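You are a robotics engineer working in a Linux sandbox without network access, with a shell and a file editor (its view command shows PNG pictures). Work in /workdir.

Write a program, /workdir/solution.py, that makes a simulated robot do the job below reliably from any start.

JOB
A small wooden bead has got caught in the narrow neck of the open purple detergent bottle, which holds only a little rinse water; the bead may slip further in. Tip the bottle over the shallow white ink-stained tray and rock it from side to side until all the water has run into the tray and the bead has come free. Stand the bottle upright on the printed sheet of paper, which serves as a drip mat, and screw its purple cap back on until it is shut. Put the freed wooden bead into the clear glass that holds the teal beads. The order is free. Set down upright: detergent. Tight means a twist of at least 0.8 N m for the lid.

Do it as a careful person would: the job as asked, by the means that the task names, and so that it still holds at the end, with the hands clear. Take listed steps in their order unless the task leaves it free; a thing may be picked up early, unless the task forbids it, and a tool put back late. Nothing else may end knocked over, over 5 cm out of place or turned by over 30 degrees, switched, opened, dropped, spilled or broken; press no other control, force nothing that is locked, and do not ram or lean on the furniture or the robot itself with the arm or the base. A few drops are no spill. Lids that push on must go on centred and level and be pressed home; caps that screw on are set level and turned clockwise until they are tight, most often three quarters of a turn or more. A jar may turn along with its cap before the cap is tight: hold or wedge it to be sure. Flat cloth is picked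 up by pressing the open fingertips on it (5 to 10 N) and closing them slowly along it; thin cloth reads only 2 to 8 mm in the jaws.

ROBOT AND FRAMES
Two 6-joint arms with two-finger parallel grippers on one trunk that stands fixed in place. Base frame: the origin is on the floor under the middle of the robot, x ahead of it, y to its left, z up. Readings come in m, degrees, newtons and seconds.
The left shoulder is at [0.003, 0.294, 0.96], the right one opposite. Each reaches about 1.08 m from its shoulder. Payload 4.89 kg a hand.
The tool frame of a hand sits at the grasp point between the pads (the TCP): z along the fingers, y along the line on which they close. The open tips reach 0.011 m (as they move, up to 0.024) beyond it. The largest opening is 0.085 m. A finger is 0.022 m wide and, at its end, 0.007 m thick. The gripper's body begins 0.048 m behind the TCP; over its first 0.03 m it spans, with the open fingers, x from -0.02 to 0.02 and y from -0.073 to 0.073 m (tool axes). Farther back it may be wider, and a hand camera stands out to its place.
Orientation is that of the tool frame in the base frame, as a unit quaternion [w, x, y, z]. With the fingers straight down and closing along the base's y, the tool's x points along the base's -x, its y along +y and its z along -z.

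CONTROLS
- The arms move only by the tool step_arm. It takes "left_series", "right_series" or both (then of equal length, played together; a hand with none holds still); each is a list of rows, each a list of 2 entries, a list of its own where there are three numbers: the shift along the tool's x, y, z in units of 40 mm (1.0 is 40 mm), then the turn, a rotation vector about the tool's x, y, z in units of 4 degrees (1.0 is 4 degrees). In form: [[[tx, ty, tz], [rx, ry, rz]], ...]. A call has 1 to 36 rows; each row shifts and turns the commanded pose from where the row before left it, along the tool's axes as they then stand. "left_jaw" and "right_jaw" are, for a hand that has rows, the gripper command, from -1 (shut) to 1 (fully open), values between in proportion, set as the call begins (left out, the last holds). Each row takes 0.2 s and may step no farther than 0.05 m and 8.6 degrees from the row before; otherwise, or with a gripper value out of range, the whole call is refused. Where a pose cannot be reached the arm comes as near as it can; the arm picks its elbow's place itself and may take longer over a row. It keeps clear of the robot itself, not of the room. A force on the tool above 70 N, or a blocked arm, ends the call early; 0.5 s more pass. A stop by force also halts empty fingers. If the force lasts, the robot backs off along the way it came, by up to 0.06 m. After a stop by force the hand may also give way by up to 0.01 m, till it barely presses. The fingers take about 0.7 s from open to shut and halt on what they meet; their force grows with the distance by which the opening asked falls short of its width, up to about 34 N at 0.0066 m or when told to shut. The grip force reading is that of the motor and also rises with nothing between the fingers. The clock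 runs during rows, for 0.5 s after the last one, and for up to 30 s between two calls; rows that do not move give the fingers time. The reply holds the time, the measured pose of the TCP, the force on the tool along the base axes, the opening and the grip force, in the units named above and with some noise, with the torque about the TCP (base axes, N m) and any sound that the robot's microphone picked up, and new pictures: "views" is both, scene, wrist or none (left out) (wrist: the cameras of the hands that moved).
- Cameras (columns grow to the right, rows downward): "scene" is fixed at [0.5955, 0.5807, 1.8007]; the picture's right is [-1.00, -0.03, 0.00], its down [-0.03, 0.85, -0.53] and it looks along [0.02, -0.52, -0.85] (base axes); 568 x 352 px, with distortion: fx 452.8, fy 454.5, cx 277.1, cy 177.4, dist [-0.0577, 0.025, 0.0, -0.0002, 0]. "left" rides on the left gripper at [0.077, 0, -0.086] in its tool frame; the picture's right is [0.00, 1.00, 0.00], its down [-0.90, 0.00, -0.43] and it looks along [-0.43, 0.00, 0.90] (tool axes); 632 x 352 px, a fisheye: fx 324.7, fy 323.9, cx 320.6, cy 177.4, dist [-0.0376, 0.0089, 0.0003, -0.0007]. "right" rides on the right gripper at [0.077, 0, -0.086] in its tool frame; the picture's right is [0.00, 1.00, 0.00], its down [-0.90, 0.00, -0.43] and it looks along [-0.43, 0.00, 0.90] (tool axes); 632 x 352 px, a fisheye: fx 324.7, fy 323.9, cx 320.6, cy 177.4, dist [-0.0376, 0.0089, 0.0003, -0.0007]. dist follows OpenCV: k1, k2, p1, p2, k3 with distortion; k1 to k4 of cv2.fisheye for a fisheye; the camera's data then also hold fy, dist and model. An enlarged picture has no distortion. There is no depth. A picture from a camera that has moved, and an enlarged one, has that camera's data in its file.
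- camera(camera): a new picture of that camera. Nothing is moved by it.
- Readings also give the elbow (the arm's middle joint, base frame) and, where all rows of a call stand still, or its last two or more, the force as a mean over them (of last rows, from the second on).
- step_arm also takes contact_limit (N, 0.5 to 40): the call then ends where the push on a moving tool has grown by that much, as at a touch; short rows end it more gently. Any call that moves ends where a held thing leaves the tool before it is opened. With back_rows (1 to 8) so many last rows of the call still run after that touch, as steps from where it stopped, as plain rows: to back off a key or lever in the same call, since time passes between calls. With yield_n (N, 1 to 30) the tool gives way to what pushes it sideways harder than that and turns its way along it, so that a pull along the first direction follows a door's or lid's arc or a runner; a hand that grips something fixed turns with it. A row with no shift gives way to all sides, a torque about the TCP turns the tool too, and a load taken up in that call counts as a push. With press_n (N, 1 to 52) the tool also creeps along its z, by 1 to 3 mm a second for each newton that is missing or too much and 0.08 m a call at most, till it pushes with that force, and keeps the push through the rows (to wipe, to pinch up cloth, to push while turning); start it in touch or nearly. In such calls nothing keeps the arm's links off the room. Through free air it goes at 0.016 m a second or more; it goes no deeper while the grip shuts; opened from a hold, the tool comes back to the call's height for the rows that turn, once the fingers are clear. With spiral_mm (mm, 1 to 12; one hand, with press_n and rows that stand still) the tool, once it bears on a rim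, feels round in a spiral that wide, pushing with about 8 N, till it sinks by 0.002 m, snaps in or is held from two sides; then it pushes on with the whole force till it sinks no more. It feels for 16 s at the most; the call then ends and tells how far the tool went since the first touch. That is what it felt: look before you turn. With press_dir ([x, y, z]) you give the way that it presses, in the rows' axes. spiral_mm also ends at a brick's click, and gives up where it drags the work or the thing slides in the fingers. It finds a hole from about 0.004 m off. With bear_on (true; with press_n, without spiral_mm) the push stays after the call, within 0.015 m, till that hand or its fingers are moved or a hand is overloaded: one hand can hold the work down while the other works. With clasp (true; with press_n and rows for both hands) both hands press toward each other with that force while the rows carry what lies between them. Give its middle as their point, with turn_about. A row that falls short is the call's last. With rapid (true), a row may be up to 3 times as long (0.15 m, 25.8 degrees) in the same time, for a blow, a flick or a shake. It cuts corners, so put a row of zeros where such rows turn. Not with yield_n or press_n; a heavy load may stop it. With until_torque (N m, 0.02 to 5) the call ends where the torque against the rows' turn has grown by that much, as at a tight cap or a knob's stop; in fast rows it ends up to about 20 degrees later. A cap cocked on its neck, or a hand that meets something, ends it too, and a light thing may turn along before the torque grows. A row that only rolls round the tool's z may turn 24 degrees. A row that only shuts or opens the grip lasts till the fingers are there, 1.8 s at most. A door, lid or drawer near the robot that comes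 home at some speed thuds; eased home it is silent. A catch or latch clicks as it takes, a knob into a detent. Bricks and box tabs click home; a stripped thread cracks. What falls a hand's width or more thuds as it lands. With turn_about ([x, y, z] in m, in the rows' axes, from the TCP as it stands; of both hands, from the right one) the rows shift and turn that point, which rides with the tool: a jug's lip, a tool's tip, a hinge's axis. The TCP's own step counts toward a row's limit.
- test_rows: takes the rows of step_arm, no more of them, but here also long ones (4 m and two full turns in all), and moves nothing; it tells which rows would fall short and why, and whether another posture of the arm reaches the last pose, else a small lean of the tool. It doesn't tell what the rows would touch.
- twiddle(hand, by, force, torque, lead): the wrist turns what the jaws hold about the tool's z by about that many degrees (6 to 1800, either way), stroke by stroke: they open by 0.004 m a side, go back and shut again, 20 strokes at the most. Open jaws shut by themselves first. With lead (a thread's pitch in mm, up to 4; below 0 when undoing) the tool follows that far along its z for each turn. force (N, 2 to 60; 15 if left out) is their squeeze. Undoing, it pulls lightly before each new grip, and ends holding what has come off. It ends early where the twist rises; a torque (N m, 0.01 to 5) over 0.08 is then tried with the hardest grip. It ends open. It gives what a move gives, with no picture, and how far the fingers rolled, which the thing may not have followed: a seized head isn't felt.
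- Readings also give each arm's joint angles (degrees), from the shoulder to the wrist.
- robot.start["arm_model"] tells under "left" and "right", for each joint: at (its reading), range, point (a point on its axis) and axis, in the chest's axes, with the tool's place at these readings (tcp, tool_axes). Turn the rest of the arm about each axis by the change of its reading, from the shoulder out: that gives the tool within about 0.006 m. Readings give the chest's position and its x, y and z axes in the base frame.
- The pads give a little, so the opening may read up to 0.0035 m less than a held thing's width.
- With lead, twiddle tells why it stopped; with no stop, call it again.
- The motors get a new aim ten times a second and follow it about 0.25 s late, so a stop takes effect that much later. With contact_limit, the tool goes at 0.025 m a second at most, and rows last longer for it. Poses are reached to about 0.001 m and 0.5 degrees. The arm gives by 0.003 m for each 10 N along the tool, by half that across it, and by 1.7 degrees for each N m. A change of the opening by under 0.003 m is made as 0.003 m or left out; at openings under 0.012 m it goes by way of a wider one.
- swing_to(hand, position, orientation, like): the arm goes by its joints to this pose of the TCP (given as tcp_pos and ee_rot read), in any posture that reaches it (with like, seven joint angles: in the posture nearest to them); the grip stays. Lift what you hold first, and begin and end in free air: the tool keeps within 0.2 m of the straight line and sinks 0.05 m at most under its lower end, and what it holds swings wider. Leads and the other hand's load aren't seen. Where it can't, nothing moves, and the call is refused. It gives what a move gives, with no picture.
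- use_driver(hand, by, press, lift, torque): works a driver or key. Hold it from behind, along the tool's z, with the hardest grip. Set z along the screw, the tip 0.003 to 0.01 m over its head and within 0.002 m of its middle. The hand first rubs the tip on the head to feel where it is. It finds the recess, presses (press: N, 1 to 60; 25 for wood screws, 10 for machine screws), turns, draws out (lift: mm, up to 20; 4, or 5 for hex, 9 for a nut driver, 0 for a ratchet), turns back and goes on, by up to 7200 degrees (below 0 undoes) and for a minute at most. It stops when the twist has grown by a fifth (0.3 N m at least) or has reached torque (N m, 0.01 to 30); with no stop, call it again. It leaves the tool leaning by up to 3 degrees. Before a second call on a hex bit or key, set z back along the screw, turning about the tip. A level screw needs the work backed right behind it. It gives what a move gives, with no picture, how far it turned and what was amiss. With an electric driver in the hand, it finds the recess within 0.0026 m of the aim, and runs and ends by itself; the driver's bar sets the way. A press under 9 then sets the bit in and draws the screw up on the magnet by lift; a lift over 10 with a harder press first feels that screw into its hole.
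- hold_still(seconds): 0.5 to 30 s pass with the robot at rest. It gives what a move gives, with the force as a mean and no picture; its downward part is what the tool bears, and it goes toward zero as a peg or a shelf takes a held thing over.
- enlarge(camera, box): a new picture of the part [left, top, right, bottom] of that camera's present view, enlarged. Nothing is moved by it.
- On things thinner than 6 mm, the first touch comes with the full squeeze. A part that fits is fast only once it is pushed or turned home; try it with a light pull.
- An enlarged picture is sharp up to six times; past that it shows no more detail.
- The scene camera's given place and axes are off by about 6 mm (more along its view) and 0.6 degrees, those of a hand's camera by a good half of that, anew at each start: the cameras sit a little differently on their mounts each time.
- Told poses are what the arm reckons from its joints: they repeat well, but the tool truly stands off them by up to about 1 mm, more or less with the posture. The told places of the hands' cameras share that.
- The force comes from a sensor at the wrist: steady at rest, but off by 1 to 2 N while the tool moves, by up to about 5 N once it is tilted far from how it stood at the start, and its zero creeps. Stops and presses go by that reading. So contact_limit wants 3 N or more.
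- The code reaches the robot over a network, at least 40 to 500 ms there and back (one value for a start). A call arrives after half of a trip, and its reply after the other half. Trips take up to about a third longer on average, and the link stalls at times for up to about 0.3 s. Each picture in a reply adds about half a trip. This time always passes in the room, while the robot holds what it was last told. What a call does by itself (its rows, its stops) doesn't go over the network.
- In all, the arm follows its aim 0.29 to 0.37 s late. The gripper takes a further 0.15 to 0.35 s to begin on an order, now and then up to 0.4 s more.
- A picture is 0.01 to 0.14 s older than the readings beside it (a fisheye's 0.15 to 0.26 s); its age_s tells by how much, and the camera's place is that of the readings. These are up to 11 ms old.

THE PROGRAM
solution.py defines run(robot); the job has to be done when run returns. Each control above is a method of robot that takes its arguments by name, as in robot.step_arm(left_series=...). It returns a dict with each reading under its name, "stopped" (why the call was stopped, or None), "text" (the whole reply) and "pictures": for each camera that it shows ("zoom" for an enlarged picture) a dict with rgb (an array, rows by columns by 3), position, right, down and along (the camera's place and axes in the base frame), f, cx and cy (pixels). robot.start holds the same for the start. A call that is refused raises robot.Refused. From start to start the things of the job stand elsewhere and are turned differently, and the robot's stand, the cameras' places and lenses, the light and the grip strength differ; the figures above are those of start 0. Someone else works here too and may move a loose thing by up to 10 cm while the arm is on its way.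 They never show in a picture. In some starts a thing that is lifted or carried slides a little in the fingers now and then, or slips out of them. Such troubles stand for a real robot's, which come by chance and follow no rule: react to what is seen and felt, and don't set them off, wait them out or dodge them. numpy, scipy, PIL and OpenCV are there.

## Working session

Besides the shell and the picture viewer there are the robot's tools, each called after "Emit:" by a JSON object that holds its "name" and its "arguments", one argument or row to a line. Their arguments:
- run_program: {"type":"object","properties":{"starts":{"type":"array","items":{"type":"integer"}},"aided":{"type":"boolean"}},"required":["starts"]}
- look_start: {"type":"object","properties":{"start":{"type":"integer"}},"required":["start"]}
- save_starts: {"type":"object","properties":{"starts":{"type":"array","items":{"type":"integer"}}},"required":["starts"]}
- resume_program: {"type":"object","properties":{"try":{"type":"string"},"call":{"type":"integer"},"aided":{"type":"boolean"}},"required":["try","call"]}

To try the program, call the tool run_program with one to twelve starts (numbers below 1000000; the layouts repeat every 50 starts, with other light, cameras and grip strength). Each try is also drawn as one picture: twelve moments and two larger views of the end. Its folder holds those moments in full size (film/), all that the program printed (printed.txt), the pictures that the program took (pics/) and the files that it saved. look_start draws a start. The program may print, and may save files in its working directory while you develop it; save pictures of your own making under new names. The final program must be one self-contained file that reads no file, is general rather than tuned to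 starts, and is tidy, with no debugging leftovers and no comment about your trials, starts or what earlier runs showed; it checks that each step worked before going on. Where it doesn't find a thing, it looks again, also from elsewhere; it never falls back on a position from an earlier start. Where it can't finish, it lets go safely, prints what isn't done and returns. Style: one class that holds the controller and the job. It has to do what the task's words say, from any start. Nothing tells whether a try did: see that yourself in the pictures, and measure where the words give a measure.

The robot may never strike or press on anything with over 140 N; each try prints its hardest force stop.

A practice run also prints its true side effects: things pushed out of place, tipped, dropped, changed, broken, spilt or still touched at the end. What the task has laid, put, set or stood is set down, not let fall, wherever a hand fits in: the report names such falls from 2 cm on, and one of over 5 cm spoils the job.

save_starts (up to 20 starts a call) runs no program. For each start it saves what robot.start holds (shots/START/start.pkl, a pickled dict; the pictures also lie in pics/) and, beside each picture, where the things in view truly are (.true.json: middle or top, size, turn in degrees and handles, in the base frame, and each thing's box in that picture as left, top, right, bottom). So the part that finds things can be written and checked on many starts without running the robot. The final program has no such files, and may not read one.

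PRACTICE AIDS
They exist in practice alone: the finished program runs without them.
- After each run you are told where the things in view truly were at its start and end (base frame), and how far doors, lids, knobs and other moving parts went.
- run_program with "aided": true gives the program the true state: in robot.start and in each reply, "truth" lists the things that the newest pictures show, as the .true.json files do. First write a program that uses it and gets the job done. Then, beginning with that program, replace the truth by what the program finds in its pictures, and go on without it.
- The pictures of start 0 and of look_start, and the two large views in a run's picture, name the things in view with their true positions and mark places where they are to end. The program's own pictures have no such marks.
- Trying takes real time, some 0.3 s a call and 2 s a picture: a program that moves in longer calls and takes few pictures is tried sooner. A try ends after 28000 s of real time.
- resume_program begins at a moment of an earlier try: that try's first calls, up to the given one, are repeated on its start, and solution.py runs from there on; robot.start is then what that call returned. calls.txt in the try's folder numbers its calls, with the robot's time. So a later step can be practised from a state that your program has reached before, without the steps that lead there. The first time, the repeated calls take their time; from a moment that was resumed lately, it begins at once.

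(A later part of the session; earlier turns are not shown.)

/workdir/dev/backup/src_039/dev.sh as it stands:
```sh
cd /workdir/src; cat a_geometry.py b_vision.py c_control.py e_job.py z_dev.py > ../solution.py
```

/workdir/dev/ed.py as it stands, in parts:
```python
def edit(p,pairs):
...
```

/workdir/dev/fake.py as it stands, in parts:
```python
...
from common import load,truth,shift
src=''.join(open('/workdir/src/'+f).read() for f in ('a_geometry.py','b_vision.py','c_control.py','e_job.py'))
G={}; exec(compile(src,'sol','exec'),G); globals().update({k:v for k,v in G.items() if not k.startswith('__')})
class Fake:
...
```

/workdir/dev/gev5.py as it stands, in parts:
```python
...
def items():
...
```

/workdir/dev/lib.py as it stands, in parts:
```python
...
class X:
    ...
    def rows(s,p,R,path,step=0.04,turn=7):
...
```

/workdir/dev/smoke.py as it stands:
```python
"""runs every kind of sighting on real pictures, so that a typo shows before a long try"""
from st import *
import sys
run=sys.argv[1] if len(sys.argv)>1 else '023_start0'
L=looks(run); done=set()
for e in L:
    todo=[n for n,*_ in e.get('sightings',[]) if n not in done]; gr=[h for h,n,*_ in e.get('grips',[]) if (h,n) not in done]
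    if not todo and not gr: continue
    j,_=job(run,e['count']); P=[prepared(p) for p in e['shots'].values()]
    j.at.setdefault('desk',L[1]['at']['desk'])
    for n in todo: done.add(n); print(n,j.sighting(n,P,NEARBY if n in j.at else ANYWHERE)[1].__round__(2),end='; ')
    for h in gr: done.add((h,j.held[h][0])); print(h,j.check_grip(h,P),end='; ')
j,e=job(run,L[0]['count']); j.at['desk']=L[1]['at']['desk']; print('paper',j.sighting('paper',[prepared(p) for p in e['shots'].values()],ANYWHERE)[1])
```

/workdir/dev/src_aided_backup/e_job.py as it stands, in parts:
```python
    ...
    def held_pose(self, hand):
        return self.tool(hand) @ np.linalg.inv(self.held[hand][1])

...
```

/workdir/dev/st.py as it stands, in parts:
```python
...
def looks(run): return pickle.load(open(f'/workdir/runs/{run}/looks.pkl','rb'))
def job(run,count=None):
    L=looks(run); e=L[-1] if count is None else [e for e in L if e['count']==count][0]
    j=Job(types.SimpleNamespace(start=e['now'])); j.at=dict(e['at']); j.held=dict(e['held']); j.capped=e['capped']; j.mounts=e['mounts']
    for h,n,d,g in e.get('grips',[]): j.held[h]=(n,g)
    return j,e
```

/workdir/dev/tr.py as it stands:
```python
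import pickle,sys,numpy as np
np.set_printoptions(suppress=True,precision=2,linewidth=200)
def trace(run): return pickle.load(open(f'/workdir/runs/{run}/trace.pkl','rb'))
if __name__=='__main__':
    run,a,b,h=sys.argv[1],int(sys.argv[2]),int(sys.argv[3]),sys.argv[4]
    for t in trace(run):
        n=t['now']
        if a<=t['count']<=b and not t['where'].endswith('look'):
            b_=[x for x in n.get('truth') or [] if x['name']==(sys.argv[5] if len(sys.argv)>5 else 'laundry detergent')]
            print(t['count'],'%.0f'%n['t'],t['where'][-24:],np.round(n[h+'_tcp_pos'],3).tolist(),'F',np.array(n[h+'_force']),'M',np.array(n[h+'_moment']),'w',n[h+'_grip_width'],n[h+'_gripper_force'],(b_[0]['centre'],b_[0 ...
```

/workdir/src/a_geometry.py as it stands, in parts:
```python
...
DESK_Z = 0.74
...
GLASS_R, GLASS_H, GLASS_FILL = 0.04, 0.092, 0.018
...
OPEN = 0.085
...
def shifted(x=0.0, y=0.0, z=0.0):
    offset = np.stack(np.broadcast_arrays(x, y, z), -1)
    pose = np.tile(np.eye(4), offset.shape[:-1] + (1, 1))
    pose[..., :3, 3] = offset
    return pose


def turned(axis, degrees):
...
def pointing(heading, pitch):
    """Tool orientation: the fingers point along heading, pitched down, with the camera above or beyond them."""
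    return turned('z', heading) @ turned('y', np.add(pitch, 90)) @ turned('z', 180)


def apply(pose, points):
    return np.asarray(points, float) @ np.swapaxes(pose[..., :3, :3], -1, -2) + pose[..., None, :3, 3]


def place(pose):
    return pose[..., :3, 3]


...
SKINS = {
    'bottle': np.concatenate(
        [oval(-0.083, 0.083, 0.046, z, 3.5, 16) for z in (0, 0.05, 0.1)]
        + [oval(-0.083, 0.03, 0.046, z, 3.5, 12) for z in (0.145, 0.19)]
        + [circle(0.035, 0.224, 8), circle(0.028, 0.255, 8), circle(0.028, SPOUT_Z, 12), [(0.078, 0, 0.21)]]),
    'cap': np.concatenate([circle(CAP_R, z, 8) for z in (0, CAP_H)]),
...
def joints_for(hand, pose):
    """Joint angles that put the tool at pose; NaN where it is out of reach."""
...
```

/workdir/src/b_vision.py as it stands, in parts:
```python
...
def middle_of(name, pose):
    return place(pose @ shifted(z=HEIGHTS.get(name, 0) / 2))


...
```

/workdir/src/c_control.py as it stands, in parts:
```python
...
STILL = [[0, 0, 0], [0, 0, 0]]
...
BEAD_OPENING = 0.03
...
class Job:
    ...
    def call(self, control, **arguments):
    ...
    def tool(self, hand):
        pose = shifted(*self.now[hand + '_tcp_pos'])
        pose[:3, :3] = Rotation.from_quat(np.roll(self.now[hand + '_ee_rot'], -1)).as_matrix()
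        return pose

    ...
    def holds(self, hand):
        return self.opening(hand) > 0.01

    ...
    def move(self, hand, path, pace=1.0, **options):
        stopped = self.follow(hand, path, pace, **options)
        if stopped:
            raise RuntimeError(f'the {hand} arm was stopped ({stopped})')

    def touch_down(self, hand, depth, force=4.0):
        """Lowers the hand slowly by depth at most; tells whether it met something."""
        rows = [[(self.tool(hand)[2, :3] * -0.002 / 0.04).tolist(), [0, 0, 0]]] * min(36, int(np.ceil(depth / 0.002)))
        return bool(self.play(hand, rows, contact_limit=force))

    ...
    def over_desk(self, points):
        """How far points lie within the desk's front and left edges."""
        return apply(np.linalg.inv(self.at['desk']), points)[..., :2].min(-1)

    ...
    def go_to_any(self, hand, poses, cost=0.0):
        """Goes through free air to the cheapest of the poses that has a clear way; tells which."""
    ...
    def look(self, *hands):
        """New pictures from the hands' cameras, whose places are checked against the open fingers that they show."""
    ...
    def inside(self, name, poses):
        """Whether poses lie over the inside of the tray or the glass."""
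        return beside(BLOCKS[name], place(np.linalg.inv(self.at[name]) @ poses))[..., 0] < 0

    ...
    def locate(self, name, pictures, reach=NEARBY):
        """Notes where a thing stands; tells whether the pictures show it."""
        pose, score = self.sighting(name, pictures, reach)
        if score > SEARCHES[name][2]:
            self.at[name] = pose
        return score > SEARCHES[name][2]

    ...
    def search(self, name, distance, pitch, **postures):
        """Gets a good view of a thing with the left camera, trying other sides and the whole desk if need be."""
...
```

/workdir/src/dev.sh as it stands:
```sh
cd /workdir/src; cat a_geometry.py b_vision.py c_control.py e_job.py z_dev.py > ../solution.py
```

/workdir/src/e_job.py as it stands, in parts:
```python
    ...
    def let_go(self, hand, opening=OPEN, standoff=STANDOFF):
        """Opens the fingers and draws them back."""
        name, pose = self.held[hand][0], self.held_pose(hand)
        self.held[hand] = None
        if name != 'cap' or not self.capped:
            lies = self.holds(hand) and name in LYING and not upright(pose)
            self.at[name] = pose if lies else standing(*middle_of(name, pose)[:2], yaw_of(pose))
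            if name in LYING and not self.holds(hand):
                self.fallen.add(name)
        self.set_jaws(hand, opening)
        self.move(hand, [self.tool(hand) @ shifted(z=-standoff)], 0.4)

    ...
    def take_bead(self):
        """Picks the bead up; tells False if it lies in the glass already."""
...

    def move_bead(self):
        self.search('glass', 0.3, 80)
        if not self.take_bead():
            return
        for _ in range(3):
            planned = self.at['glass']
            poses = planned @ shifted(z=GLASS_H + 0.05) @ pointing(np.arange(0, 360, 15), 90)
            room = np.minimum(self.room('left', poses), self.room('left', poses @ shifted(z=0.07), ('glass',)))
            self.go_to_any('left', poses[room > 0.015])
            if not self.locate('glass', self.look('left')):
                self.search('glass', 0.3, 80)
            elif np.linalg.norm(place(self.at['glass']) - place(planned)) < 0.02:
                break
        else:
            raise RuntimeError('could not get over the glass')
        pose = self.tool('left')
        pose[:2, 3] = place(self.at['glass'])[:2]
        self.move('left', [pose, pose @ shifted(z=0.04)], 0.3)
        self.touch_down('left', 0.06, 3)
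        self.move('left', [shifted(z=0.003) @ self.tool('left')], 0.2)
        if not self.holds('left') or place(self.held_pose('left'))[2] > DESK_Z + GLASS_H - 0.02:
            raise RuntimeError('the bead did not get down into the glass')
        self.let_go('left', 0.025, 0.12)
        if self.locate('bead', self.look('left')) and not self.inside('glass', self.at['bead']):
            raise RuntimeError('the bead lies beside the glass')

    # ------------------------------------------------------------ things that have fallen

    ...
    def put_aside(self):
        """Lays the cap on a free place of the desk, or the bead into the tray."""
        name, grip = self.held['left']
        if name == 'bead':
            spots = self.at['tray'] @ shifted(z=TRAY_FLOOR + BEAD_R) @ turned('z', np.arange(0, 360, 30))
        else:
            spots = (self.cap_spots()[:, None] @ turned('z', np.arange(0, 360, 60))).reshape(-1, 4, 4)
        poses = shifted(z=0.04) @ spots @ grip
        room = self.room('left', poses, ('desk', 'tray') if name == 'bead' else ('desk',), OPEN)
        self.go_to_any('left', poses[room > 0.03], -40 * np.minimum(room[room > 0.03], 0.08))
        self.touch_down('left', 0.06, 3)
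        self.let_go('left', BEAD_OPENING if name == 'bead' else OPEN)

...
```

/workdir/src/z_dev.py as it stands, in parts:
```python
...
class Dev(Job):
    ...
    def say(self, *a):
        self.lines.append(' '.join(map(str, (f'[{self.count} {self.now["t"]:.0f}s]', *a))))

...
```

```bash
cd /workdir/dev; python3 - <<'E'
from ed import edit
edit('e_job.py',[
('''        if name != 'cap' or not self.capped:
            lies =''','''        if name == 'bead':      # the fingers may be inside the glass
            opening, standoff = 0.025, 0.12
        if name != 'cap' or not self.capped:
            lies ='''),
(('''    def move_bead(self):''','''    # ------------------------------------------------------------ things that have fallen'''),
'''    def bring_bead(self):
        """Brings the bead over the glass."""
        for _ in range(3):
            planned = self.at['glass']
            poses = planned @ shifted(z=GLASS_H + 0.05) @ pointing(np.arange(0, 360, 15), 90)
            room = np.minimum(self.room('left', poses), self.room('left', poses @ shifted(z=0.07), ('glass',)))
            self.go_to_any('left', poses[room > 0.015])
            if not self.locate('glass', self.look('left')):
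                self.search('glass', 0.3, 80)
            elif np.linalg.norm(place(self.at['glass']) - place(planned)) < 0.02:
                return
        raise RuntimeError('could not get over the glass')

    def lower_bead(self):
        """Takes the bead as deep into the glass as the hand goes, and lets it go there."""
        above = self.tool('left')
        above[:2, 3] = place(self.at['glass'])[:2]
        self.move('left', [above, above @ shifted(z=0.04)], 0.3)
        self.touch_down('left', 0.06, 3)
        if not self.holds('left') or place(self.held_pose('left'))[2] > DESK_Z + GLASS_H - 0.023:
            self.move('left', [above], 0.3)
            raise RuntimeError('the bead did not get down into the glass')
        self.move('left', [shifted(z=0.003) @ self.tool('left')], 0.2)
        self.let_go('left')
        if not self.locate('bead', self.look('left')) or not self.inside('glass', self.at['bead']):
            raise RuntimeError('the bead does not show in the glass')

    def move_bead(self):
        self.search('glass', 0.3, 80)
        if self.take_bead():
            self.bring_bead()
            self.lower_bead()

'''),
("self.let_go('left', BEAD_OPENING if name == 'bead' else OPEN)","self.let_go('left')"),
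])
E
cat ed.py; grep -n "things that have fallen" ../src/e_job.py; sed -n '/def lower_bead/,/def ways_to_cap/p' ../src/e_job.py | tail -15
```

```text
def edit(p,pairs):
    p='/workdir/src/'+p; s=open(p).read()
    for a,b in pairs:
        if isinstance(a,tuple):
            assert s.count(a[0])==1,(s.count(a[0]),a[0])
            i=s.index(a[0]); j=s.index(a[1],i+1); s=s[:i]+b+s[j:]
        else:
            assert s.count(a)==1,(s.count(a),a); s=s.replace(a,b)
    open(p,'w').write(s)
553:    # ------------------------------------------------------------ things that have fallen
            raise RuntimeError('the bead did not get down into the glass')
        self.move('left', [shifted(z=0.003) @ self.tool('left')], 0.2)
        self.let_go('left')
        if not self.locate('bead', self.look('left')) or not self.inside('glass', self.at['bead']):
            raise RuntimeError('the bead does not show in the glass')

    def move_bead(self):
        self.search('glass', 0.3, 80)
        if self.take_bead():
            self.bring_bead()
            self.lower_bead()

    # ------------------------------------------------------------ things that have fallen

    def ways_to_cap(self, grips, bottle, hands=('left',)):
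```

```bash
cd /workdir/src; cat > zz_drop.py <<'E'


# ---- development only: loosens the grip once at a random moment, to try the recovery
class Drop(Dev):
    def __init__(self, robot):
        super().__init__(robot)
        rng = np.random.default_rng()
        self.victim = rng.choice(['bottle', 'cap', 'bead'], p=SHARES)
        self.left_rows = rng.uniform(*RANGES[self.victim])

    def play(self, hand, rows, **options):
        held = self.held[hand]
        if self.left_rows is None or not held or held[0] != self.victim or any(k.endswith('jaw') or k == 'press_n' for k in options) or (self.victim == 'cap' and self.capped):
            return super().play(hand, rows, **options)
        weight = np.cumsum([max(np.linalg.norm(t), np.linalg.norm(r) / 1.9) for t, r in rows])
        if weight[-1] < self.left_rows:
            self.left_rows -= weight[-1]
            return super().play(hand, rows, **options)
        k = int(np.searchsorted(weight, self.left_rows))
        self.left_rows = None
        if k:
            stopped = super().play(hand, rows[:k], **options)
            if stopped:
                return stopped
        pose = self.held_pose(hand)
        self.say('INJECT', self.victim, 'lowest', round(1000 * (apply(pose, SKINS[self.victim])[:, 2].min() - DESK_Z)), 'up', pose[2, 2].round(2), 'edge', round(1000 * self.over_desk(middle_of(self.victim, pose)[None])[0]), 'emptied', self.emptied, 'capped', self.capped)
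        wide = min(OPEN, self.opening(hand) + 0.014)
        self.call('step_arm', **{hand + '_series': (rows[k:] + [STILL] * 5)[:5], hand + '_jaw': 2 * wide / OPEN - 1})
        self.call('step_arm', **{hand + '_series': [STILL] * 5, hand + '_jaw': -1})
        if not self.holds(hand):
            return 'the held thing left the tool'
        self.say('INJECT held on')
        return super().play(hand, rows[k + 5:] + [STILL], **options)


def run(robot):
    Drop(robot).run()
E
cat > drop.sh <<'E'
cd /workdir/src; cat a_geometry.py b_vision.py c_control.py e_job.py z_dev.py zz_drop.py > ../solution.py
echo "SHARES = $1; RANGES = $2" >> ../solution.py
E
cd ../dev; python3 - <<'E'
import numpy as np,io,contextlib,fake
from fake import *
class C(Sim):
    acc=None
    def play(s,hand,rows,**o):
        h=s.held[hand]
        if h and not any(k.endswith('jaw') or k=='press_n' for k in o) and not (h[0]=='cap' and s.capped):
            import inspect
            w=[f.function for f in inspect.stack(0) if f.function in ('transfer','pour','stand_bottle','stand_on_paper','cap_bottle','move_bead','lift_bottle')][-1]
            s.acc[h[0],w]=s.acc.get((h[0],w),0)+sum(max(np.linalg.norm(t),np.linalg.norm(r)/1.9) for t,r in rows)
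        return super().play(hand,rows,**o)
for n in (0,1,2,3):
    j=C(Fake(n)); j.acc={}; j.run(); print(n,{k:round(v) for k,v in j.acc.items()})
E
```

```text
0 {('bottle', 'transfer'): 23, ('bottle', 'lift_bottle'): 0, ('bottle', 'pour'): 78, ('bottle', 'stand_bottle'): 3, ('cap', 'cap_bottle'): 27, ('bottle', 'stand_on_paper'): 21, ('bead', 'move_bead'): 12}
1 {('bottle', 'transfer'): 8, ('bottle', 'lift_bottle'): 1, ('bottle', 'pour'): 82, ('bottle', 'stand_bottle'): 12, ('cap', 'cap_bottle'): 34, ('bottle', 'stand_on_paper'): 15, ('bead', 'move_bead'): 9}
2 {('bottle', 'transfer'): 18, ('bottle', 'lift_bottle'): 0, ('bottle', 'pour'): 81, ('bottle', 'stand_bottle'): 4, ('cap', 'cap_bottle'): 31, ('bottle', 'stand_on_paper'): 20, ('bead', 'move_bead'): 13}
3 {('bottle', 'transfer'): 16, ('bottle', 'lift_bottle'): 0, ('bottle', 'pour'): 88, ('bottle', 'stand_bottle'): 2, ('cap', 'cap_bottle'): 29, ('bottle', 'stand_on_paper'): 22, ('bead', 'move_bead'): 9}
```

```bash
cd /workdir; export OMP_NUM_THREADS=1 OPENBLAS_NUM_THREADS=1; (cd dev; python3 fake.py 0 3); sh src/drop.sh "[0.5, 0.34, 0.16]" "{'bottle': (0, 112), 'cap': (0, 27), 'bead': (0, 9)}"; cd dev; python3 smoke.py
```

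```text
0 ok cpu 6.9 simt 332 calls 96 pics 49 ['left bottle p55 0.26', 'pour 60 -1 12 [0.059 0.051 0.043]']
1 ok cpu 14.0 simt 320 calls 98 pics 49 ['left bottle p55 0.01', 'pour 50 -1 12 [0.059 0.051 0.043]']
2 ok cpu 7.6 simt 344 calls 100 pics 49 ['left bottle p55 0.03', 'pour 70 -1 12 [0.059 0.051 0.043]']
bottle 0.74; cap 0.83; tray 0.55; glass 0.67; right True; bead 0.91; left True; paper 0.6736223
```

Emit:
{"name": "run_program", "arguments": {
  "starts": [82,83,84,85,86,87,88,89,150,151,152,153],
  "aided": true
}}

```text
start 82: the program ran to its end; ended at 692 s after 285 calls; force stops 0; side effects: wood bead on the floor; picture: runs/047_start82/film.png
truly, at the start (base frame, m): laundry detergent middle [0.834, -0.149, 0.881], turned -90.0 degrees; mixing tray middle [0.701, 0.115, 0.748], turned -34.0 degrees; paper sheet middle [1.047, -0.247, 0.74], its own corners [[0.87, -0.258, 0.74], [1.012, -0.421, 0.74], [1.223, -0.237, 0.74], [1.081, -0.074, 0.74]], 100% lying open; wooden bead middle [0.834, -0.139, 0.99], turned -180.0 degrees; bead jar middle [0.629, 0.418, 0.786], turned -101.0 degrees
truly, at the end (base frame, m): laundry detergent middle [0.568, 0.239, 0.881], turned -136.0 degrees; mixing tray middle [0.701, 0.115, 0.748], turned -34.0 degrees; paper sheet middle [1.047, -0.247, 0.74], its own corners [[0.87, -0.258, 0.74], [1.012, -0.421, 0.74], [1.223, -0.237, 0.74], [1.081, -0.074, 0.74]], 100% lying open; bead jar middle [0.629, 0.418, 0.786], turned -101.0 degrees; cassette tape middle [0.332, 0.573, 0.765], turned -33.0 degrees
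Trouble in emptying the bottle into the tray: the right arm was stopped (the held thing left the tool).
Trouble in emptying the bottle into the tray: the bottle has slid in the fingers.
Trouble in emptying the bottle into the tray: the bead is nowhere to be seen.
Trouble in emptying the bottle into the tray: the bead is nowhere to be seen.
Trouble in emptying the bottle into the tray: the bottle has slid in the fingers.
Not done: emptying the bottle into the tray; screwing the cap on; standing the bottle on the paper; putting the bead into the glass; taking the hands away.

start 83: the program ran to its end; ended at 507 s after 200 calls; force stops 0; side effects: none; picture: runs/047_start83/film.png
truly, at the start (base frame, m): laundry detergent middle [0.943, -0.026, 0.881], turned 17.0 degrees; mixing tray middle [0.738, 0.287, 0.748], turned -163.0 degrees; paper sheet middle [1.047, -0.247, 0.74], its own corners [[0.871, -0.257, 0.74], [1.012, -0.42, 0.74], [1.223, -0.237, 0.74], [1.081, -0.074, 0.74]], 100% lying open; wooden bead middle [0.933, -0.029, 0.99], turned -73.0 degrees; bead jar middle [0.432, 0.326, 0.786], turned 30.0 degrees
truly, at the end (base frame, m): laundry detergent middle [1.048, -0.246, 0.882], turned -141.0 degrees; mixing tray middle [0.738, 0.287, 0.748], turned -163.0 degrees; paper sheet middle [1.047, -0.247, 0.74], its own corners [[0.871, -0.257, 0.74], [1.012, -0.42, 0.74], [1.223, -0.237, 0.74], [1.081, -0.074, 0.74]], 100% lying open; wooden bead middle [0.413, 0.331, 0.767], turned -146.0 degrees; bead jar middle [0.432, 0.326, 0.786], turned 30.0 degrees; cassette tape middle [0.332, 0.573, 0.765], turned -33.0 degrees
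truly, parts that move: paper suitcase left clasp turns from 0 (shut) to 80 (open) degrees: 0 at the start, 0 to 0 on the way, 0 at the end; paper suitcase lid turns from 0 (shut) to 100 (open) degrees: -0 at the start, -0 to -0 on the way, -0 at the end
Trouble in emptying the bottle into the tray: the left arm was stopped (stopped in row 18 (left hand): the held thing left the tool; the commanded pose is now the measured one).
Trouble in putting the bead into the glass: the left arm was stopped (the held thing left the tool).

start 84: the program ran to its end; ended at 438 s after 173 calls; force stops 0; side effects: none; picture: runs/047_start84/film.png
truly, at the start (base frame, m): laundry detergent middle [0.829, -0.049, 0.881], turned -163.0 degrees; mixing tray middle [0.633, 0.09, 0.748], turned -114.0 degrees; paper sheet middle [1.011, -0.212, 0.74], its own corners [[0.835, -0.222, 0.74], [0.977, -0.385, 0.74], [1.187, -0.202, 0.74], [1.046, -0.039, 0.74]], 100% lying open; wooden bead middle [0.838, -0.047, 0.99], turned 107.0 degrees; bead jar middle [0.691, 0.261, 0.786], turned 21.0 degrees
truly, at the end (base frame, m): laundry detergent middle [1.015, -0.218, 0.882], turned -142.0 degrees; mixing tray middle [0.633, 0.09, 0.748], turned -114.0 degrees; paper sheet middle [1.012, -0.212, 0.74], its own corners [[0.836, -0.223, 0.74], [0.979, -0.385, 0.74], [1.188, -0.201, 0.74], [1.046, -0.039, 0.74]], 100% lying open; wooden bead middle [0.708, 0.26, 0.767], turned -56.0 degrees; bead jar middle [0.691, 0.261, 0.786], turned 21.0 degrees
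Trouble in standing the bottle on the paper: the right arm was stopped (the held thing left the tool).

start 85: the program ran to its end; ended at 455 s after 169 calls; force stops 0; side effects: none; picture: runs/047_start85/film.png
truly, at the start (base frame, m): laundry detergent middle [0.89, -0.104, 0.881], turned -58.0 degrees; mixing tray middle [0.728, 0.278, 0.748], turned 135.0 degrees; paper sheet middle [1.047, -0.247, 0.74], its own corners [[0.87, -0.258, 0.74], [1.012, -0.421, 0.74], [1.223, -0.237, 0.74], [1.081, -0.074, 0.74]], 100% lying open; wooden bead middle [0.885, -0.095, 0.99], turned -148.0 degrees; bead jar middle [0.528, 0.26, 0.786], turned -93.0 degrees
truly, at the end (base frame, m): laundry detergent middle [1.041, -0.252, 0.882], turned -139.0 degrees; mixing tray middle [0.728, 0.278, 0.748], turned 135.0 degrees; paper sheet middle [1.046, -0.248, 0.74], its own corners [[0.87, -0.258, 0.74], [1.012, -0.421, 0.74], [1.222, -0.238, 0.74], [1.081, -0.075, 0.74]], 100% lying open; wooden bead middle [0.518, 0.264, 0.767], turned 9.0 degrees; bead jar middle [0.527, 0.26, 0.786], turned -93.0 degrees; cassette tape middle [0.332, 0.573, 0.765], turned -33.0 degrees
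Trouble in screwing the cap on: the left arm was stopped (the held thing left the tool).

start 86: the program ran to its end; ended at 608 s after 209 calls; force stops 0; side effects: none; picture: runs/047_start86/film.png
truly, at the start (base frame, m): laundry detergent middle [0.937, 0.032, 0.881], turned -119.0 degrees; mixing tray middle [0.724, 0.334, 0.748], turned 101.0 degrees; paper sheet middle [1.011, -0.212, 0.74], its own corners [[0.835, -0.222, 0.74], [0.977, -0.385, 0.74], [1.187, -0.202, 0.74], [1.046, -0.039, 0.74]], 100% lying open; wooden bead middle [0.942, 0.041, 0.99], turned 150.0 degrees; bead jar middle [0.357, 0.32, 0.786], turned -151.0 degrees
truly, at the end (base frame, m): laundry detergent middle [1.01, -0.208, 0.882], turned -140.0 degrees; mixing tray middle [0.724, 0.333, 0.748], turned 101.0 degrees; paper sheet middle [1.012, -0.212, 0.74], its own corners [[0.836, -0.221, 0.74], [0.977, -0.385, 0.74], [1.188, -0.202, 0.74], [1.047, -0.039, 0.74]], 100% lying open; wooden bead middle [0.77, 0.284, 0.752], turned -89.0 degrees; bead jar middle [0.357, 0.32, 0.786], turned -151.0 degrees
truly, parts that move: paper suitcase lid turns from 0 (shut) to 100 (open) degrees: -0 at the start, -0 to -0 on the way, -0 at the end
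Trouble in emptying the bottle into the tray: the right arm was stopped (stopped in row 17 (right hand): the held thing left the tool; the commanded pose is now the measured one).
Trouble in putting the bead into the glass: the left arm has no clear way.
Trouble in putting the bead into the glass: the left arm has no clear way.
Trouble in putting the bead into the glass: the left arm has no clear way.
Trouble in putting the bead into the glass: the left arm has no clear way.
Trouble in putting the bead into the glass: the left arm has no clear way.
Not done: putting the bead into the glass; taking the hands away.

start 87: the program ran to its end; ended at 760 s after 238 calls; force stops 0; side effects: detergent tipped; picture: runs/047_start87/film.png
truly, at the start (base frame, m): laundry detergent middle [0.82, -0.053, 0.881], turned 23.0 degrees; mixing tray middle [0.689, 0.367, 0.748], turned -163.0 degrees; paper sheet middle [1.011, -0.212, 0.74], its own corners [[0.835, -0.222, 0.74], [0.977, -0.385, 0.74], [1.187, -0.202, 0.74], [1.046, -0.039, 0.74]], 100% lying open; wooden bead middle [0.81, -0.057, 0.99], turned -67.0 degrees; bead jar middle [0.525, 0.26, 0.786], turned 104.0 degrees
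truly, at the end (base frame, m): laundry detergent middle [0.625, 0.382, 0.805], turned -2.0 degrees; mixing tray middle [0.689, 0.367, 0.748], turned -163.0 degrees; paper sheet middle [1.011, -0.212, 0.74], its own corners [[0.835, -0.222, 0.74], [0.977, -0.385, 0.74], [1.187, -0.202, 0.74], [1.046, -0.039, 0.74]], 100% lying open; wooden bead middle [0.621, 0.273, 0.806], turned -11.0 degrees; bead jar middle [0.525, 0.258, 0.786], turned 105.0 degrees
Trouble in emptying the bottle into the tray: the right arm was stopped (the held thing left the tool).
Trouble in emptying the bottle into the tray: could not stand the bottle up.
Trouble in emptying the bottle into the tray: could not stand the bottle up.
Trouble in emptying the bottle into the tray: could not stand the bottle up.
Trouble in emptying the bottle into the tray: no way to move the bottle.
Not done: emptying the bottle into the tray; screwing the cap on; standing the bottle on the paper; putting the bead into the glass; taking the hands away.

start 88: the program ran to its end; ended at 453 s after 172 calls; force stops 0; side effects: none; picture: runs/047_start88/film.png
truly, at the start (base frame, m): laundry detergent middle [0.904, -0.008, 0.881], turned 158.0 degrees; mixing tray middle [0.638, 0.081, 0.748], turned 50.0 degrees; paper sheet middle [1.011, -0.212, 0.74], its own corners [[0.835, -0.222, 0.74], [0.977, -0.385, 0.74], [1.187, -0.202, 0.74], [1.046, -0.039, 0.74]], 100% lying open; wooden bead middle [0.913, -0.012, 0.99], turned 68.0 degrees; bead jar middle [0.528, 0.257, 0.786], turned -16.0 degrees
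truly, at the end (base frame, m): laundry detergent middle [1.016, -0.213, 0.882], turned -140.0 degrees; mixing tray middle [0.638, 0.081, 0.748], turned 50.0 degrees; paper sheet middle [1.009, -0.213, 0.74], its own corners [[0.833, -0.221, 0.74], [0.973, -0.385, 0.74], [1.186, -0.204, 0.74], [1.045, -0.04, 0.74]], 100% lying open; wooden bead middle [0.531, 0.258, 0.767], turned -81.0 degrees; bead jar middle [0.527, 0.257, 0.786], turned -16.0 degrees
Trouble in screwing the cap on: the left arm was stopped (the held thing left the tool).

start 89: the program ran to its end; ended at 558 s after 212 calls; force stops 0; side effects: none; picture: runs/047_start89/film.png
truly, at the start (base frame, m): laundry detergent middle [0.933, 0.059, 0.881], turned 26.0 degrees; mixing tray middle [0.759, 0.247, 0.748], turned 158.0 degrees; paper sheet middle [1.011, -0.212, 0.74], its own corners [[0.835, -0.222, 0.74], [0.977, -0.385, 0.74], [1.187, -0.202, 0.74], [1.046, -0.039, 0.74]], 100% lying open; wooden bead middle [0.924, 0.055, 0.99], turned -64.0 degrees; bead jar middle [0.517, 0.268, 0.786], turned 137.0 degrees
truly, at the end (base frame, m): laundry detergent middle [0.997, -0.228, 0.882], turned -140.0 degrees; mixing tray middle [0.759, 0.248, 0.748], turned 158.0 degrees; paper sheet middle [1.011, -0.212, 0.74], its own corners [[0.835, -0.222, 0.74], [0.976, -0.385, 0.74], [1.187, -0.202, 0.74], [1.045, -0.039, 0.74]], 100% lying open; wooden bead middle [0.522, 0.277, 0.766], turned 89.0 degrees; bead jar middle [0.517, 0.268, 0.786], turned 137.0 degrees
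Trouble in emptying the bottle into the tray: the bottle has slid in the fingers.
Trouble in screwing the cap on: the left arm was stopped (the held thing left the tool).

start 150: the program ran to its end; ended at 411 s after 168 calls; force stops 0; side effects: none; picture: runs/047_start150/film.png
truly, at the start (base frame, m): laundry detergent middle [0.942, 0.075, 0.881], turned 33.0 degrees; mixing tray middle [0.811, 0.227, 0.748], turned -144.0 degrees; paper sheet middle [1.082, -0.283, 0.74], its own corners [[0.906, -0.293, 0.74], [1.047, -0.456, 0.74], [1.258, -0.273, 0.74], [1.116, -0.11, 0.74]], 100% lying open; wooden bead middle [0.933, 0.069, 0.99], turned -57.0 degrees; bead jar middle [0.484, 0.202, 0.786], turned 44.0 degrees
truly, at the end (base frame, m): laundry detergent middle [1.087, -0.282, 0.882], turned -151.0 degrees; mixing tray middle [0.811, 0.227, 0.748], turned -144.0 degrees; paper sheet middle [1.083, -0.283, 0.74], its own corners [[0.906, -0.293, 0.74], [1.048, -0.456, 0.74], [1.259, -0.272, 0.74], [1.117, -0.11, 0.74]], 100% lying open; wooden bead middle [0.492, 0.202, 0.767], turned 36.0 degrees; bead jar middle [0.484, 0.202, 0.786], turned 44.0 degrees; cassette tape middle [0.368, 0.537, 0.765], turned -33.0 degrees
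truly, parts that move: paper suitcase lid turns from 0 (shut) to 100 (open) degrees: -0 at the start, -0 to -0 on the way, -0 at the end
Trouble in screwing the cap on: the left arm was stopped (the held thing left the tool).

start 151: the program ran to its end; ended at 614 s after 224 calls; force stops 0; side effects: none; picture: runs/047_start151/film.png
truly, at the start (base frame, m): laundry detergent middle [0.832, 0.126, 0.881], turned 161.0 degrees; mixing tray middle [0.592, 0.238, 0.748], turned 89.0 degrees; paper sheet middle [1.047, -0.177, 0.74], its own corners [[0.87, -0.187, 0.74], [1.012, -0.35, 0.74], [1.223, -0.167, 0.74], [1.081, -0.004, 0.74]], 100% lying open; wooden bead middle [0.841, 0.123, 0.99], turned 71.0 degrees; bead jar middle [0.635, 0.431, 0.786], turned 171.0 degrees
truly, at the end (base frame, m): laundry detergent middle [1.045, -0.179, 0.882], turned -141.0 degrees; mixing tray middle [0.596, 0.237, 0.748], turned 89.0 degrees; paper sheet middle [1.049, -0.176, 0.74], its own corners [[0.873, -0.187, 0.74], [1.015, -0.349, 0.74], [1.225, -0.165, 0.74], [1.082, -0.003, 0.74]], 100% lying open; wooden bead middle [0.646, 0.43, 0.766], turned 136.0 degrees; bead jar middle [0.635, 0.431, 0.786], turned 171.0 degrees
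Trouble in emptying the bottle into the tray: the right arm was stopped (the held thing left the tool).

start 152: the program ran to its end; ended at 441 s after 173 calls; force stops 0; side effects: none; picture: runs/047_start152/film.png
truly, at the start (base frame, m): laundry detergent middle [0.844, 0.009, 0.881], turned -42.0 degrees; mixing tray middle [0.744, 0.147, 0.748], turned 31.0 degrees; paper sheet middle [1.011, -0.212, 0.74], its own corners [[0.835, -0.222, 0.74], [0.977, -0.385, 0.74], [1.187, -0.202, 0.74], [1.046, -0.039, 0.74]], 100% lying open; wooden bead middle [0.836, 0.016, 0.99], turned -132.0 degrees; bead jar middle [0.546, 0.438, 0.786], turned -160.0 degrees
truly, at the end (base frame, m): laundry detergent middle [1.0, -0.219, 0.882], turned -139.0 degrees; mixing tray middle [0.744, 0.147, 0.748], turned 31.0 degrees; paper sheet middle [1.014, -0.211, 0.74], its own corners [[0.838, -0.222, 0.74], [0.98, -0.384, 0.74], [1.19, -0.2, 0.74], [1.048, -0.038, 0.74]], 100% lying open; wooden bead middle [0.554, 0.445, 0.766], turned -158.0 degrees; bead jar middle [0.546, 0.438, 0.786], turned -160.0 degrees
Trouble in putting the bead into the glass: the left arm was stopped (the held thing left the tool).

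start 153: the program ran to its end; ended at 433 s after 155 calls; force stops 0; side effects: none; picture: runs/047_start153/film.png
truly, at the start (base frame, m): laundry detergent middle [0.9, 0.013, 0.881], turned -26.0 degrees; mixing tray middle [0.735, 0.176, 0.748], turned -39.0 degrees; paper sheet middle [1.011, -0.212, 0.74], its own corners [[0.835, -0.222, 0.74], [0.977, -0.385, 0.74], [1.187, -0.202, 0.74], [1.046, -0.039, 0.74]], 100% lying open; wooden bead middle [0.891, 0.018, 0.99], turned -116.0 degrees; bead jar middle [0.566, 0.125, 0.786], turned 161.0 degrees
truly, at the end (base frame, m): laundry detergent middle [1.012, -0.216, 0.882], turned -136.0 degrees; mixing tray middle [0.735, 0.176, 0.748], turned -39.0 degrees; paper sheet middle [1.013, -0.211, 0.74], its own corners [[0.837, -0.223, 0.74], [0.981, -0.384, 0.74], [1.189, -0.199, 0.74], [1.046, -0.038, 0.74]], 100% lying open; wooden bead middle [0.565, 0.133, 0.766], turned 15.0 degrees; bead jar middle [0.566, 0.125, 0.786], turned 161.0 degrees
```

```bash
cd /workdir; grep -H "INJECT" runs/047_*/dev.txt | cut -c6-140; for s in 82 86 87; do echo == $s; grep -v "MISS bead\|clear_hands$" runs/047_start$s/dev.txt | cut -c1-150 | head -32; done
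```

```text
047_start150/dev.txt:[84 211s] INJECT cap lowest 20 up 1.0 edge 108 emptied True capped False
047_start151/dev.txt:[61 165s] INJECT bottle lowest 33 up -0.83 edge 129 emptied False capped False
047_start152/dev.txt:[145 378s] INJECT bead lowest 53 up 1.0 edge 220 emptied True capped True
047_start153/dev.txt:[115 328s] INJECT bottle lowest 3 up 1.0 edge 201 emptied True capped True
047_start153/dev.txt:[117 332s] INJECT held on
047_start82/dev.txt:[39 96s] INJECT bottle lowest 123 up 1.0 edge 145 emptied False capped False
047_start83/dev.txt:[170 436s] INJECT bead lowest 77 up 1.0 edge 254 emptied True capped True
047_start84/dev.txt:[102 259s] INJECT bottle lowest 79 up 1.0 edge 133 emptied True capped True
047_start85/dev.txt:[83 234s] INJECT cap lowest 20 up 1.0 edge 114 emptied True capped False
047_start86/dev.txt:[86 257s] INJECT cap lowest 19 up 1.0 edge 182 emptied True capped False
047_start86/dev.txt:[88 262s] INJECT held on
047_start87/dev.txt:[44 125s] INJECT bottle lowest 20 up 0.81 edge 79 emptied False capped False
047_start88/dev.txt:[87 246s] INJECT cap lowest 37 up 1.0 edge 160 emptied True capped False
047_start89/dev.txt:[126 347s] INJECT cap lowest 34 up 1.0 edge 72 emptied True capped False
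== 82
[39 96s] INJECT bottle lowest 123 up 1.0 edge 145 emptied False capped False
[40 98s] MOVED bottle right [-73. -31.  16.] tilt 36 empty_bottle/pour
[41 100s] TEXT empty_bottle/pour ['heard: thud, thud']
[41 100s] MOVED bottle right [-86. -96.  48.] tilt 90 empty_bottle/pour
[81 205s] MOVED bottle right [-15.   0.  -7.] tilt 0 empty_bottle/lift_bottle
[88 220s] MOVED bottle right [-6. -0. -5.] tilt 2 empty_bottle/pour
[91 227s] MOVED bottle right [-0.  9. -5.] tilt 70 empty_bottle/pour/tip
[94 234s] MOVED bottle right [-2. -6. -5.] tilt 2 empty_bottle/pour/tip
[126 304s] MOVED bottle right [-15.   1.  -1.] tilt 72 empty_bottle/pour/tip
[136 326s] MOVED bottle right [3. 5. 1.] tilt 124 empty_bottle/pour/tip
[208 496s] MOVED bottle right [2. 5. 1.] tilt 111 empty_bottle/pour/check_aim/look/look
[219 538s] MOVED bottle right [-5.  0. -2.] tilt 2 empty_bottle/pour/tip
[269 653s] MOVED bottle right [-18.  -5.  -6.] tilt 2 empty_bottle/pour
[272 660s] MOVED bottle right [-12.   7. -13.] tilt 69 empty_bottle/pour/tip
== 86
[27 75s] MOVED bottle right [-5.  5. -2.] tilt 70 empty_bottle/pour/tip
[44 122s] MOVED bottle right [4. 4. 1.] tilt 160 empty_bottle/pour
[45 127s] MOVED bottle right [ 4.  4. -1.] tilt 157 empty_bottle/pour
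[46 131s] TEXT empty_bottle/pour/tip ['heard: thud', 'stopped in row 17 (right hand): the held thing left the tool; the commanded pose is now the meas
[46 131s] MOVED bottle right [-22.  92.  27.] tilt 90 empty_bottle/pour/tip
[86 257s] INJECT cap lowest 19 up 1.0 edge 182 emptied True capped False
[87 259s] MOVED cap left [ 2.  7. 21.] tilt 0 cap_bottle/carry_cap
[88 262s] MOVED cap left [ 1. -7.  0.] tilt 0 cap_bottle/carry_cap
[88 262s] INJECT held on
[90 268s] MOVED cap left [-1. -0.  6.] tilt 0 cap_bottle/carry_cap
[105 312s] TEXT cap_bottle/seat_cap ['stopped in row 10 (left hand): it sank and bears again, or is held from two sides; the commanded pose is now the
[120 344s] tight True -101 1.06 0.2444 spirals 1
== 87
[44 125s] INJECT bottle lowest 20 up 0.81 edge 79 emptied False capped False
[45 127s] MOVED bottle right [ 46. 125.  32.] tilt 82 empty_bottle/pour/tip
[52 152s] OFF bottle [  7. -12. -19.] 3 0.56
[54 156s] OFF bottle [  3.  -1. -19.] -179 0.53
[58 171s] OFF bottle [-32.  20.  17.] -146 0.56
[60 176s] OFF bottle [  4.   2. -18.] 3 0.45
[66 200s] OFF bottle [ -1. 121. -19.] 162 0.49
[68 207s] OFF bottle [  3.   1. -19.] 1 0.52
[70 211s] OFF bottle [  3.  -1. -18.] 1 0.59
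[76 233s] MISS bottle 0.29
[78 240s] OFF bottle [ -2.  -4. -18.] 177 0.55
[82 257s] OFF bottle [-32.   8.  18.] 158 0.58
[84 263s] OFF bottle [ -1.   1. -18.] 179 0.52
[88 273s] OFF bottle [-33.  22.  18.] 165 0.52
[90 279s] OFF bottle [  1.   2. -18.] -179 0.49
[94 290s] OFF bottle [-33.  22.  18.] 179 0.57
[96 295s] OFF bottle [  9.   3. -19.] 4 0.46
[102 318s] OFF bottle [ -6. 126. -18.] 163 0.62
[104 326s] OFF bottle [ -0.   1. -19.] 1 0.65
[106 331s] OFF bottle [ -3.  -4. -18.] 179 0.61
[110 346s] OFF bottle [-32.  10.  17.] 173 0.53
[114 358s] OFF bottle [  2.   0. -18.] -179 0.52
[118 372s] OFF bottle [-33.  19.  18.] -177 0.56
[120 377s] OFF bottle [ -1.   2. -19.] 180 0.52
[124 387s] OFF bottle [-32.  12.  17.] -174 0.55
[126 392s] OFF bottle [ -2.   1. -18.] 179 0.5
[130 404s] OFF bottle [-33.  23.  18.] 167 0.54
[132 409s] OFF bottle [ -1.   2. -19.] 180 0.53
[136 420s] OFF bottle [-32.  12.  17.] -170 0.53
[138 425s] OFF bottle [  3. -12. -18.] 3 0.56
[144 449s] MISS bottle 0.28
[146 458s] OFF bottle [ -7.  -8. -18.] 178 0.67
```

```bash
cd /workdir/dev; grep -v "clear_hands$" ../runs/047_start86/dev.txt | tail -8 | cut -c1-150; python3 - <<'E'
from tr import trace
import numpy as np
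for t in trace('047_start86'):
    if 135<=t['count']<=172: print(t['count'],t['where'][-50:],np.round(t['now']['left_tcp_pos'],3).tolist(),t['now']['left_grip_width'],np.round(t['now']['left_joint angles']).tolist() if t['count']%4==0 else '')
E
```

```text
[46 131s] MOVED bottle right [-22.  92.  27.] tilt 90 empty_bottle/pour/tip
[86 257s] INJECT cap lowest 19 up 1.0 edge 182 emptied True capped False
[87 259s] MOVED cap left [ 2.  7. 21.] tilt 0 cap_bottle/carry_cap
[88 262s] MOVED cap left [ 1. -7.  0.] tilt 0 cap_bottle/carry_cap
[88 262s] INJECT held on
[90 268s] MOVED cap left [-1. -0.  6.] tilt 0 cap_bottle/carry_cap
[105 312s] TEXT cap_bottle/seat_cap ['stopped in row 10 (left hand): it sank and bears again, or is held from two sides; the commanded pose is now the
[120 344s] tight True -101 1.06 0.2444 spirals 1
135 stand_on_paper/set_down/touch_down [0.831, -0.008, 1.191] 0.0848 
136 stand_on_paper/set_down/let_go/set_jaws [0.831, -0.008, 1.191] 0.0848 [18.0, 38.0, 0.0, 45.0, 116.0, 83.0, -126.0]
137 stand_on_paper/set_down/let_go [0.831, -0.008, 1.191] 0.0848 Traceback (most recent call last):
  File "<stdin>", line 4, in <module>
KeyError: 'left_tcp_pos'
```

```bash
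cd /workdir/dev; python3 - <<'E'
from tr import trace
import numpy as np
for t in trace('047_start86'):
    if 140<=t['count']<=172 and 'left_tcp_pos' in t['now']: print(t['count'],t['where'][-50:],np.round(t['now']['left_tcp_pos'],3).tolist(),t['now']['left_grip_width'],np.round(t['now']['left_joint angles']).tolist() if t['count']%4==0 else '')
E
cat st.py; cat mkx.py
```

```text
140 stand_on_paper/park/go_to_any [0.831, -0.008, 1.191] 0.0848 [18.0, 38.0, 0.0, 45.0, 116.0, 83.0, -126.0]
141 move_bead/search/view/go_to_any [0.372, 0.255, 0.93] 0.0848 
143 move_bead/take_bead/set_jaws [0.372, 0.255, 0.93] 0.0296 
144 take_bead/search/view/go_to_any [0.739, 0.237, 0.897] 0.0296 [10.0, 34.0, 0.0, 86.0, 126.0, 106.0, -111.0]
146 take_bead/pinch_bead/pinch_bead/go_to_any [0.765, 0.288, 0.819] 0.0296 
148 move_bead/take_bead/pinch_bead/pinch_bead [0.764, 0.288, 0.785] 0.0296 [-0.0, 44.0, 0.0, 84.0, 128.0, 90.0, -40.0]
149 ve_bead/take_bead/pinch_bead/pinch_bead/touch_down [0.764, 0.288, 0.779] 0.0296 
150 take_bead/pinch_bead/pinch_bead/roll_bead [0.764, 0.288, 0.804] 0.0296 
151 take_bead/pinch_bead/pinch_bead/roll_bead/set_jaws [0.764, 0.288, 0.804] 0.0 
152 clear_hands/clear_hands/park/go_to_any [0.421, 0.359, 1.152] 0.0 [-12.0, -20.0, 0.0, 105.0, 84.0, 90.0, -12.0]
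153 clear_hands/clear_hands/park/go_to_any [0.421, 0.359, 1.152] 0.0 
154 move_bead/search/view/go_to_any [0.457, 0.32, 0.917] 0.0 
156 move_bead/take_bead/set_jaws [0.457, 0.32, 0.917] 0.0301 [-4.0, 12.0, 0.0, 109.0, 90.0, 92.0, -3.0]
157 take_bead/search/view/go_to_any [0.72, 0.304, 0.899] 0.0301 
159 take_bead/pinch_bead/pinch_bead/go_to_any [0.746, 0.297, 0.86] 0.0301 
160 take_bead/pinch_bead/pinch_bead/go_to_any [0.766, 0.287, 0.819] 0.0301 [-0.0, 41.0, 0.0, 83.0, 124.0, 90.0, -40.0]
162 move_bead/take_bead/pinch_bead/pinch_bead [0.764, 0.288, 0.785] 0.0301 
163 ve_bead/take_bead/pinch_bead/pinch_bead/touch_down [0.764, 0.288, 0.779] 0.0301 
164 take_bead/pinch_bead/pinch_bead/roll_bead [0.764, 0.288, 0.804] 0.0301 [-0.0, 42.0, 0.0, 84.0, 126.0, 90.0, -40.0]
165 take_bead/pinch_bead/pinch_bead/roll_bead/set_jaws [0.764, 0.288, 0.804] 0.0 
166 clear_hands/clear_hands/park/go_to_any [0.42, 0.359, 1.151] 0.0 
167 clear_hands/clear_hands/park/go_to_any [0.42, 0.359, 1.151] 0.0 
168 move_bead/search/view/go_to_any [0.457, 0.321, 0.916] 0.0 [-4.0, 12.0, 0.0, 109.0, 90.0, 92.0, -3.0]
170 move_bead/take_bead/set_jaws [0.457, 0.321, 0.917] 0.0301 
171 take_bead/search/view/go_to_any [0.72, 0.306, 0.899] 0.0301 
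"""rebuild a Job from a logged look"""
import pickle,glob,numpy as np,types
src=''.join(open('/workdir/src/'+f).read() for f in ('a_geometry.py','b_vision.py','c_control.py','e_job.py'))
G={}; exec(compile(src,'sol','exec'),G); globals().update({k:v for k,v in G.items() if not k.startswith('__')})
np.set_printoptions(suppress=True,precision=3,linewidth=190)
def looks(run): return pickle.load(open(f'/workdir/runs/{run}/looks.pkl','rb'))
def job(run,count=None):
    L=looks(run); e=L[-1] if count is None else [e for e in L if e['count']==count][0]
    j=Job(types.SimpleNamespace(start=e['now'])); j.at=dict(e['at']); j.held=dict(e['held']); j.capped=e['capped']; j.mounts=e['mounts']
    for h,n,d,g in e.get('grips',[]): j.held[h]=(n,g)
    return j,e
"""python3 mkx.py RUN COUNT 'code'  -> appends to solution.py a subclass that starts from the logged state"""
import sys,pickle,numpy as np,os
run,count,code=sys.argv[1],int(sys.argv[2]),sys.argv[3]
L=pickle.load(open(f'/workdir/runs/{run}/looks.pkl','rb')); e=[e for e in L if e['count']>count][0]
os.system('sh /workdir/src/dev.sh')
at={k:v.tolist() for k,v in e['at'].items()}; held={h:(v and (v[0],v[1].tolist())) for h,v in e['held'].items()}; mounts={h:(float(v[0]),v[1].tolist()) for h,v in e['mounts'].items()}
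body=''.join('        '+l+'\n' for l in code.split('\n'))
open('/workdir/solution.py','a').write(f'''

class X(Dev):
    def survey(self):
        self.at = {{k: np.array(v) for k, v in {at}.items()}}
        self.held = {{h: v and (v[0], np.array(v[1])) for h, v in {held}.items()}}
        self.mounts = {{h: (v[0], np.array(v[1])) for h, v in {mounts}.items()}}
        self.capped = {e['capped']}
{body}

def run(robot):
    X(robot).run()
''')
```

```bash
cd /workdir/dev; python3 - <<'E'
from st import *
L=looks('047_start86'); print([e['count'] for e in L][-22:])
j,e=job('047_start86',147)
x,y,_=place(j.at['tray'])-place(j.at['bead']); away=shifted(*place(j.at['bead']))@turned('z',np.degrees(np.arctan2(y,x)))
h=np.arange(0,360,30); P=away@shifted(-0.007,0,0.047)@pointing(h,90)
print(place(np.linalg.inv(j.at['desk'])@j.at['bead']))
print(np.c_[h,j.room('left',P,opening=0),joints_for('left',P)[:,5]])
j,e=job('047_start82',37) if 37 in [e['count'] for e in looks('047_start82')] else (None,None)
print([e['count'] for e in looks('047_start82')][:14])
E
python3 tr.py 047_start82 30 42 right | cut -c1-200
```

```text
[102, 124, 126, 128, 132, 133, 139, 142, 145, 147, 155, 158, 161, 169, 172, 175, 183, 186, 189, 197, 200, 203]
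[0.364 0.345 0.013]
[[   0.       0.001  -46.18 ]
 [  30.       0.006  -16.18 ]
 [  60.      -0.007   13.82 ]
 [  90.      -0.      43.82 ]
 [ 120.       0.008   73.82 ]
 [ 150.      -0.008  103.82 ]
 [ 180.       0.001  133.82 ]
 [ 210.      -0.013  163.82 ]
 [ 240.      -0.013 -166.18 ]
 [ 270.      -0.012 -136.18 ]
 [ 300.       0.008 -106.18 ]
 [ 330.      -0.008  -76.18 ]]
[4, 6, 8, 12, 23, 27, 32, 34, 37, 47, 49, 53, 58, 61]
30 76 handle/close_on/set_jaws [0.828, -0.125, 0.898] F [-2.9 -2.   2.8] M [-0.25  0.21 -0.16] w 0.0239 40.2 ([0.876, -0.077, 0.881], 0)
33 79 empty_bottle/lift_bottle [0.827, -0.126, 0.916] F [-2.4 -1.5  2.4] M [-0.46  0.43 -0.16] w 0.0239 40.0 ([0.876, -0.077, 0.9], 0)
35 88 ttle/pour/view/go_to_any [0.828, -0.126, 0.917] F [-2.5 -1.8  2.7] M [-0.49  0.46 -0.12] w 0.0239 40.0 ([0.876, -0.077, 0.901], 0)
38 94 empty_bottle/pour [0.687, -0.005, 1.043] F [-1.7 -1.7  1.5] M [-0.42  0.29 -0.12] w 0.0239 39.9 ([0.725, 0.052, 1.026], 1)
39 96 empty_bottle/pour [0.61, 0.065, 1.02] F [-2.  -1.7  2.2] M [-0.53  0.32 -0.16] w 0.0239 39.5 ([0.648, 0.122, 1.003], 1)
40 98 empty_bottle/pour [0.548, 0.118, 0.97] F [-1.6 -1.3  3.6] M [-0.4   0.24 -0.14] w 0.0381 0.1 ([0.562, 0.2, 0.877], 36)
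41 100 empty_bottle/pour [0.548, 0.118, 0.969] F [-1.6 -1.2  3.7] M [-0.4   0.25 -0.15] w 0.0 32.2 ([0.502, 0.284, 0.786], 90)
42 103 ar_hands/let_go/set_jaws [0.548, 0.118, 0.969] F [-1.7 -1.1  3.6] M [-0.4   0.24 -0.17] w 0.0853 0.0 ([0.502, 0.284, 0.786], 90)
```

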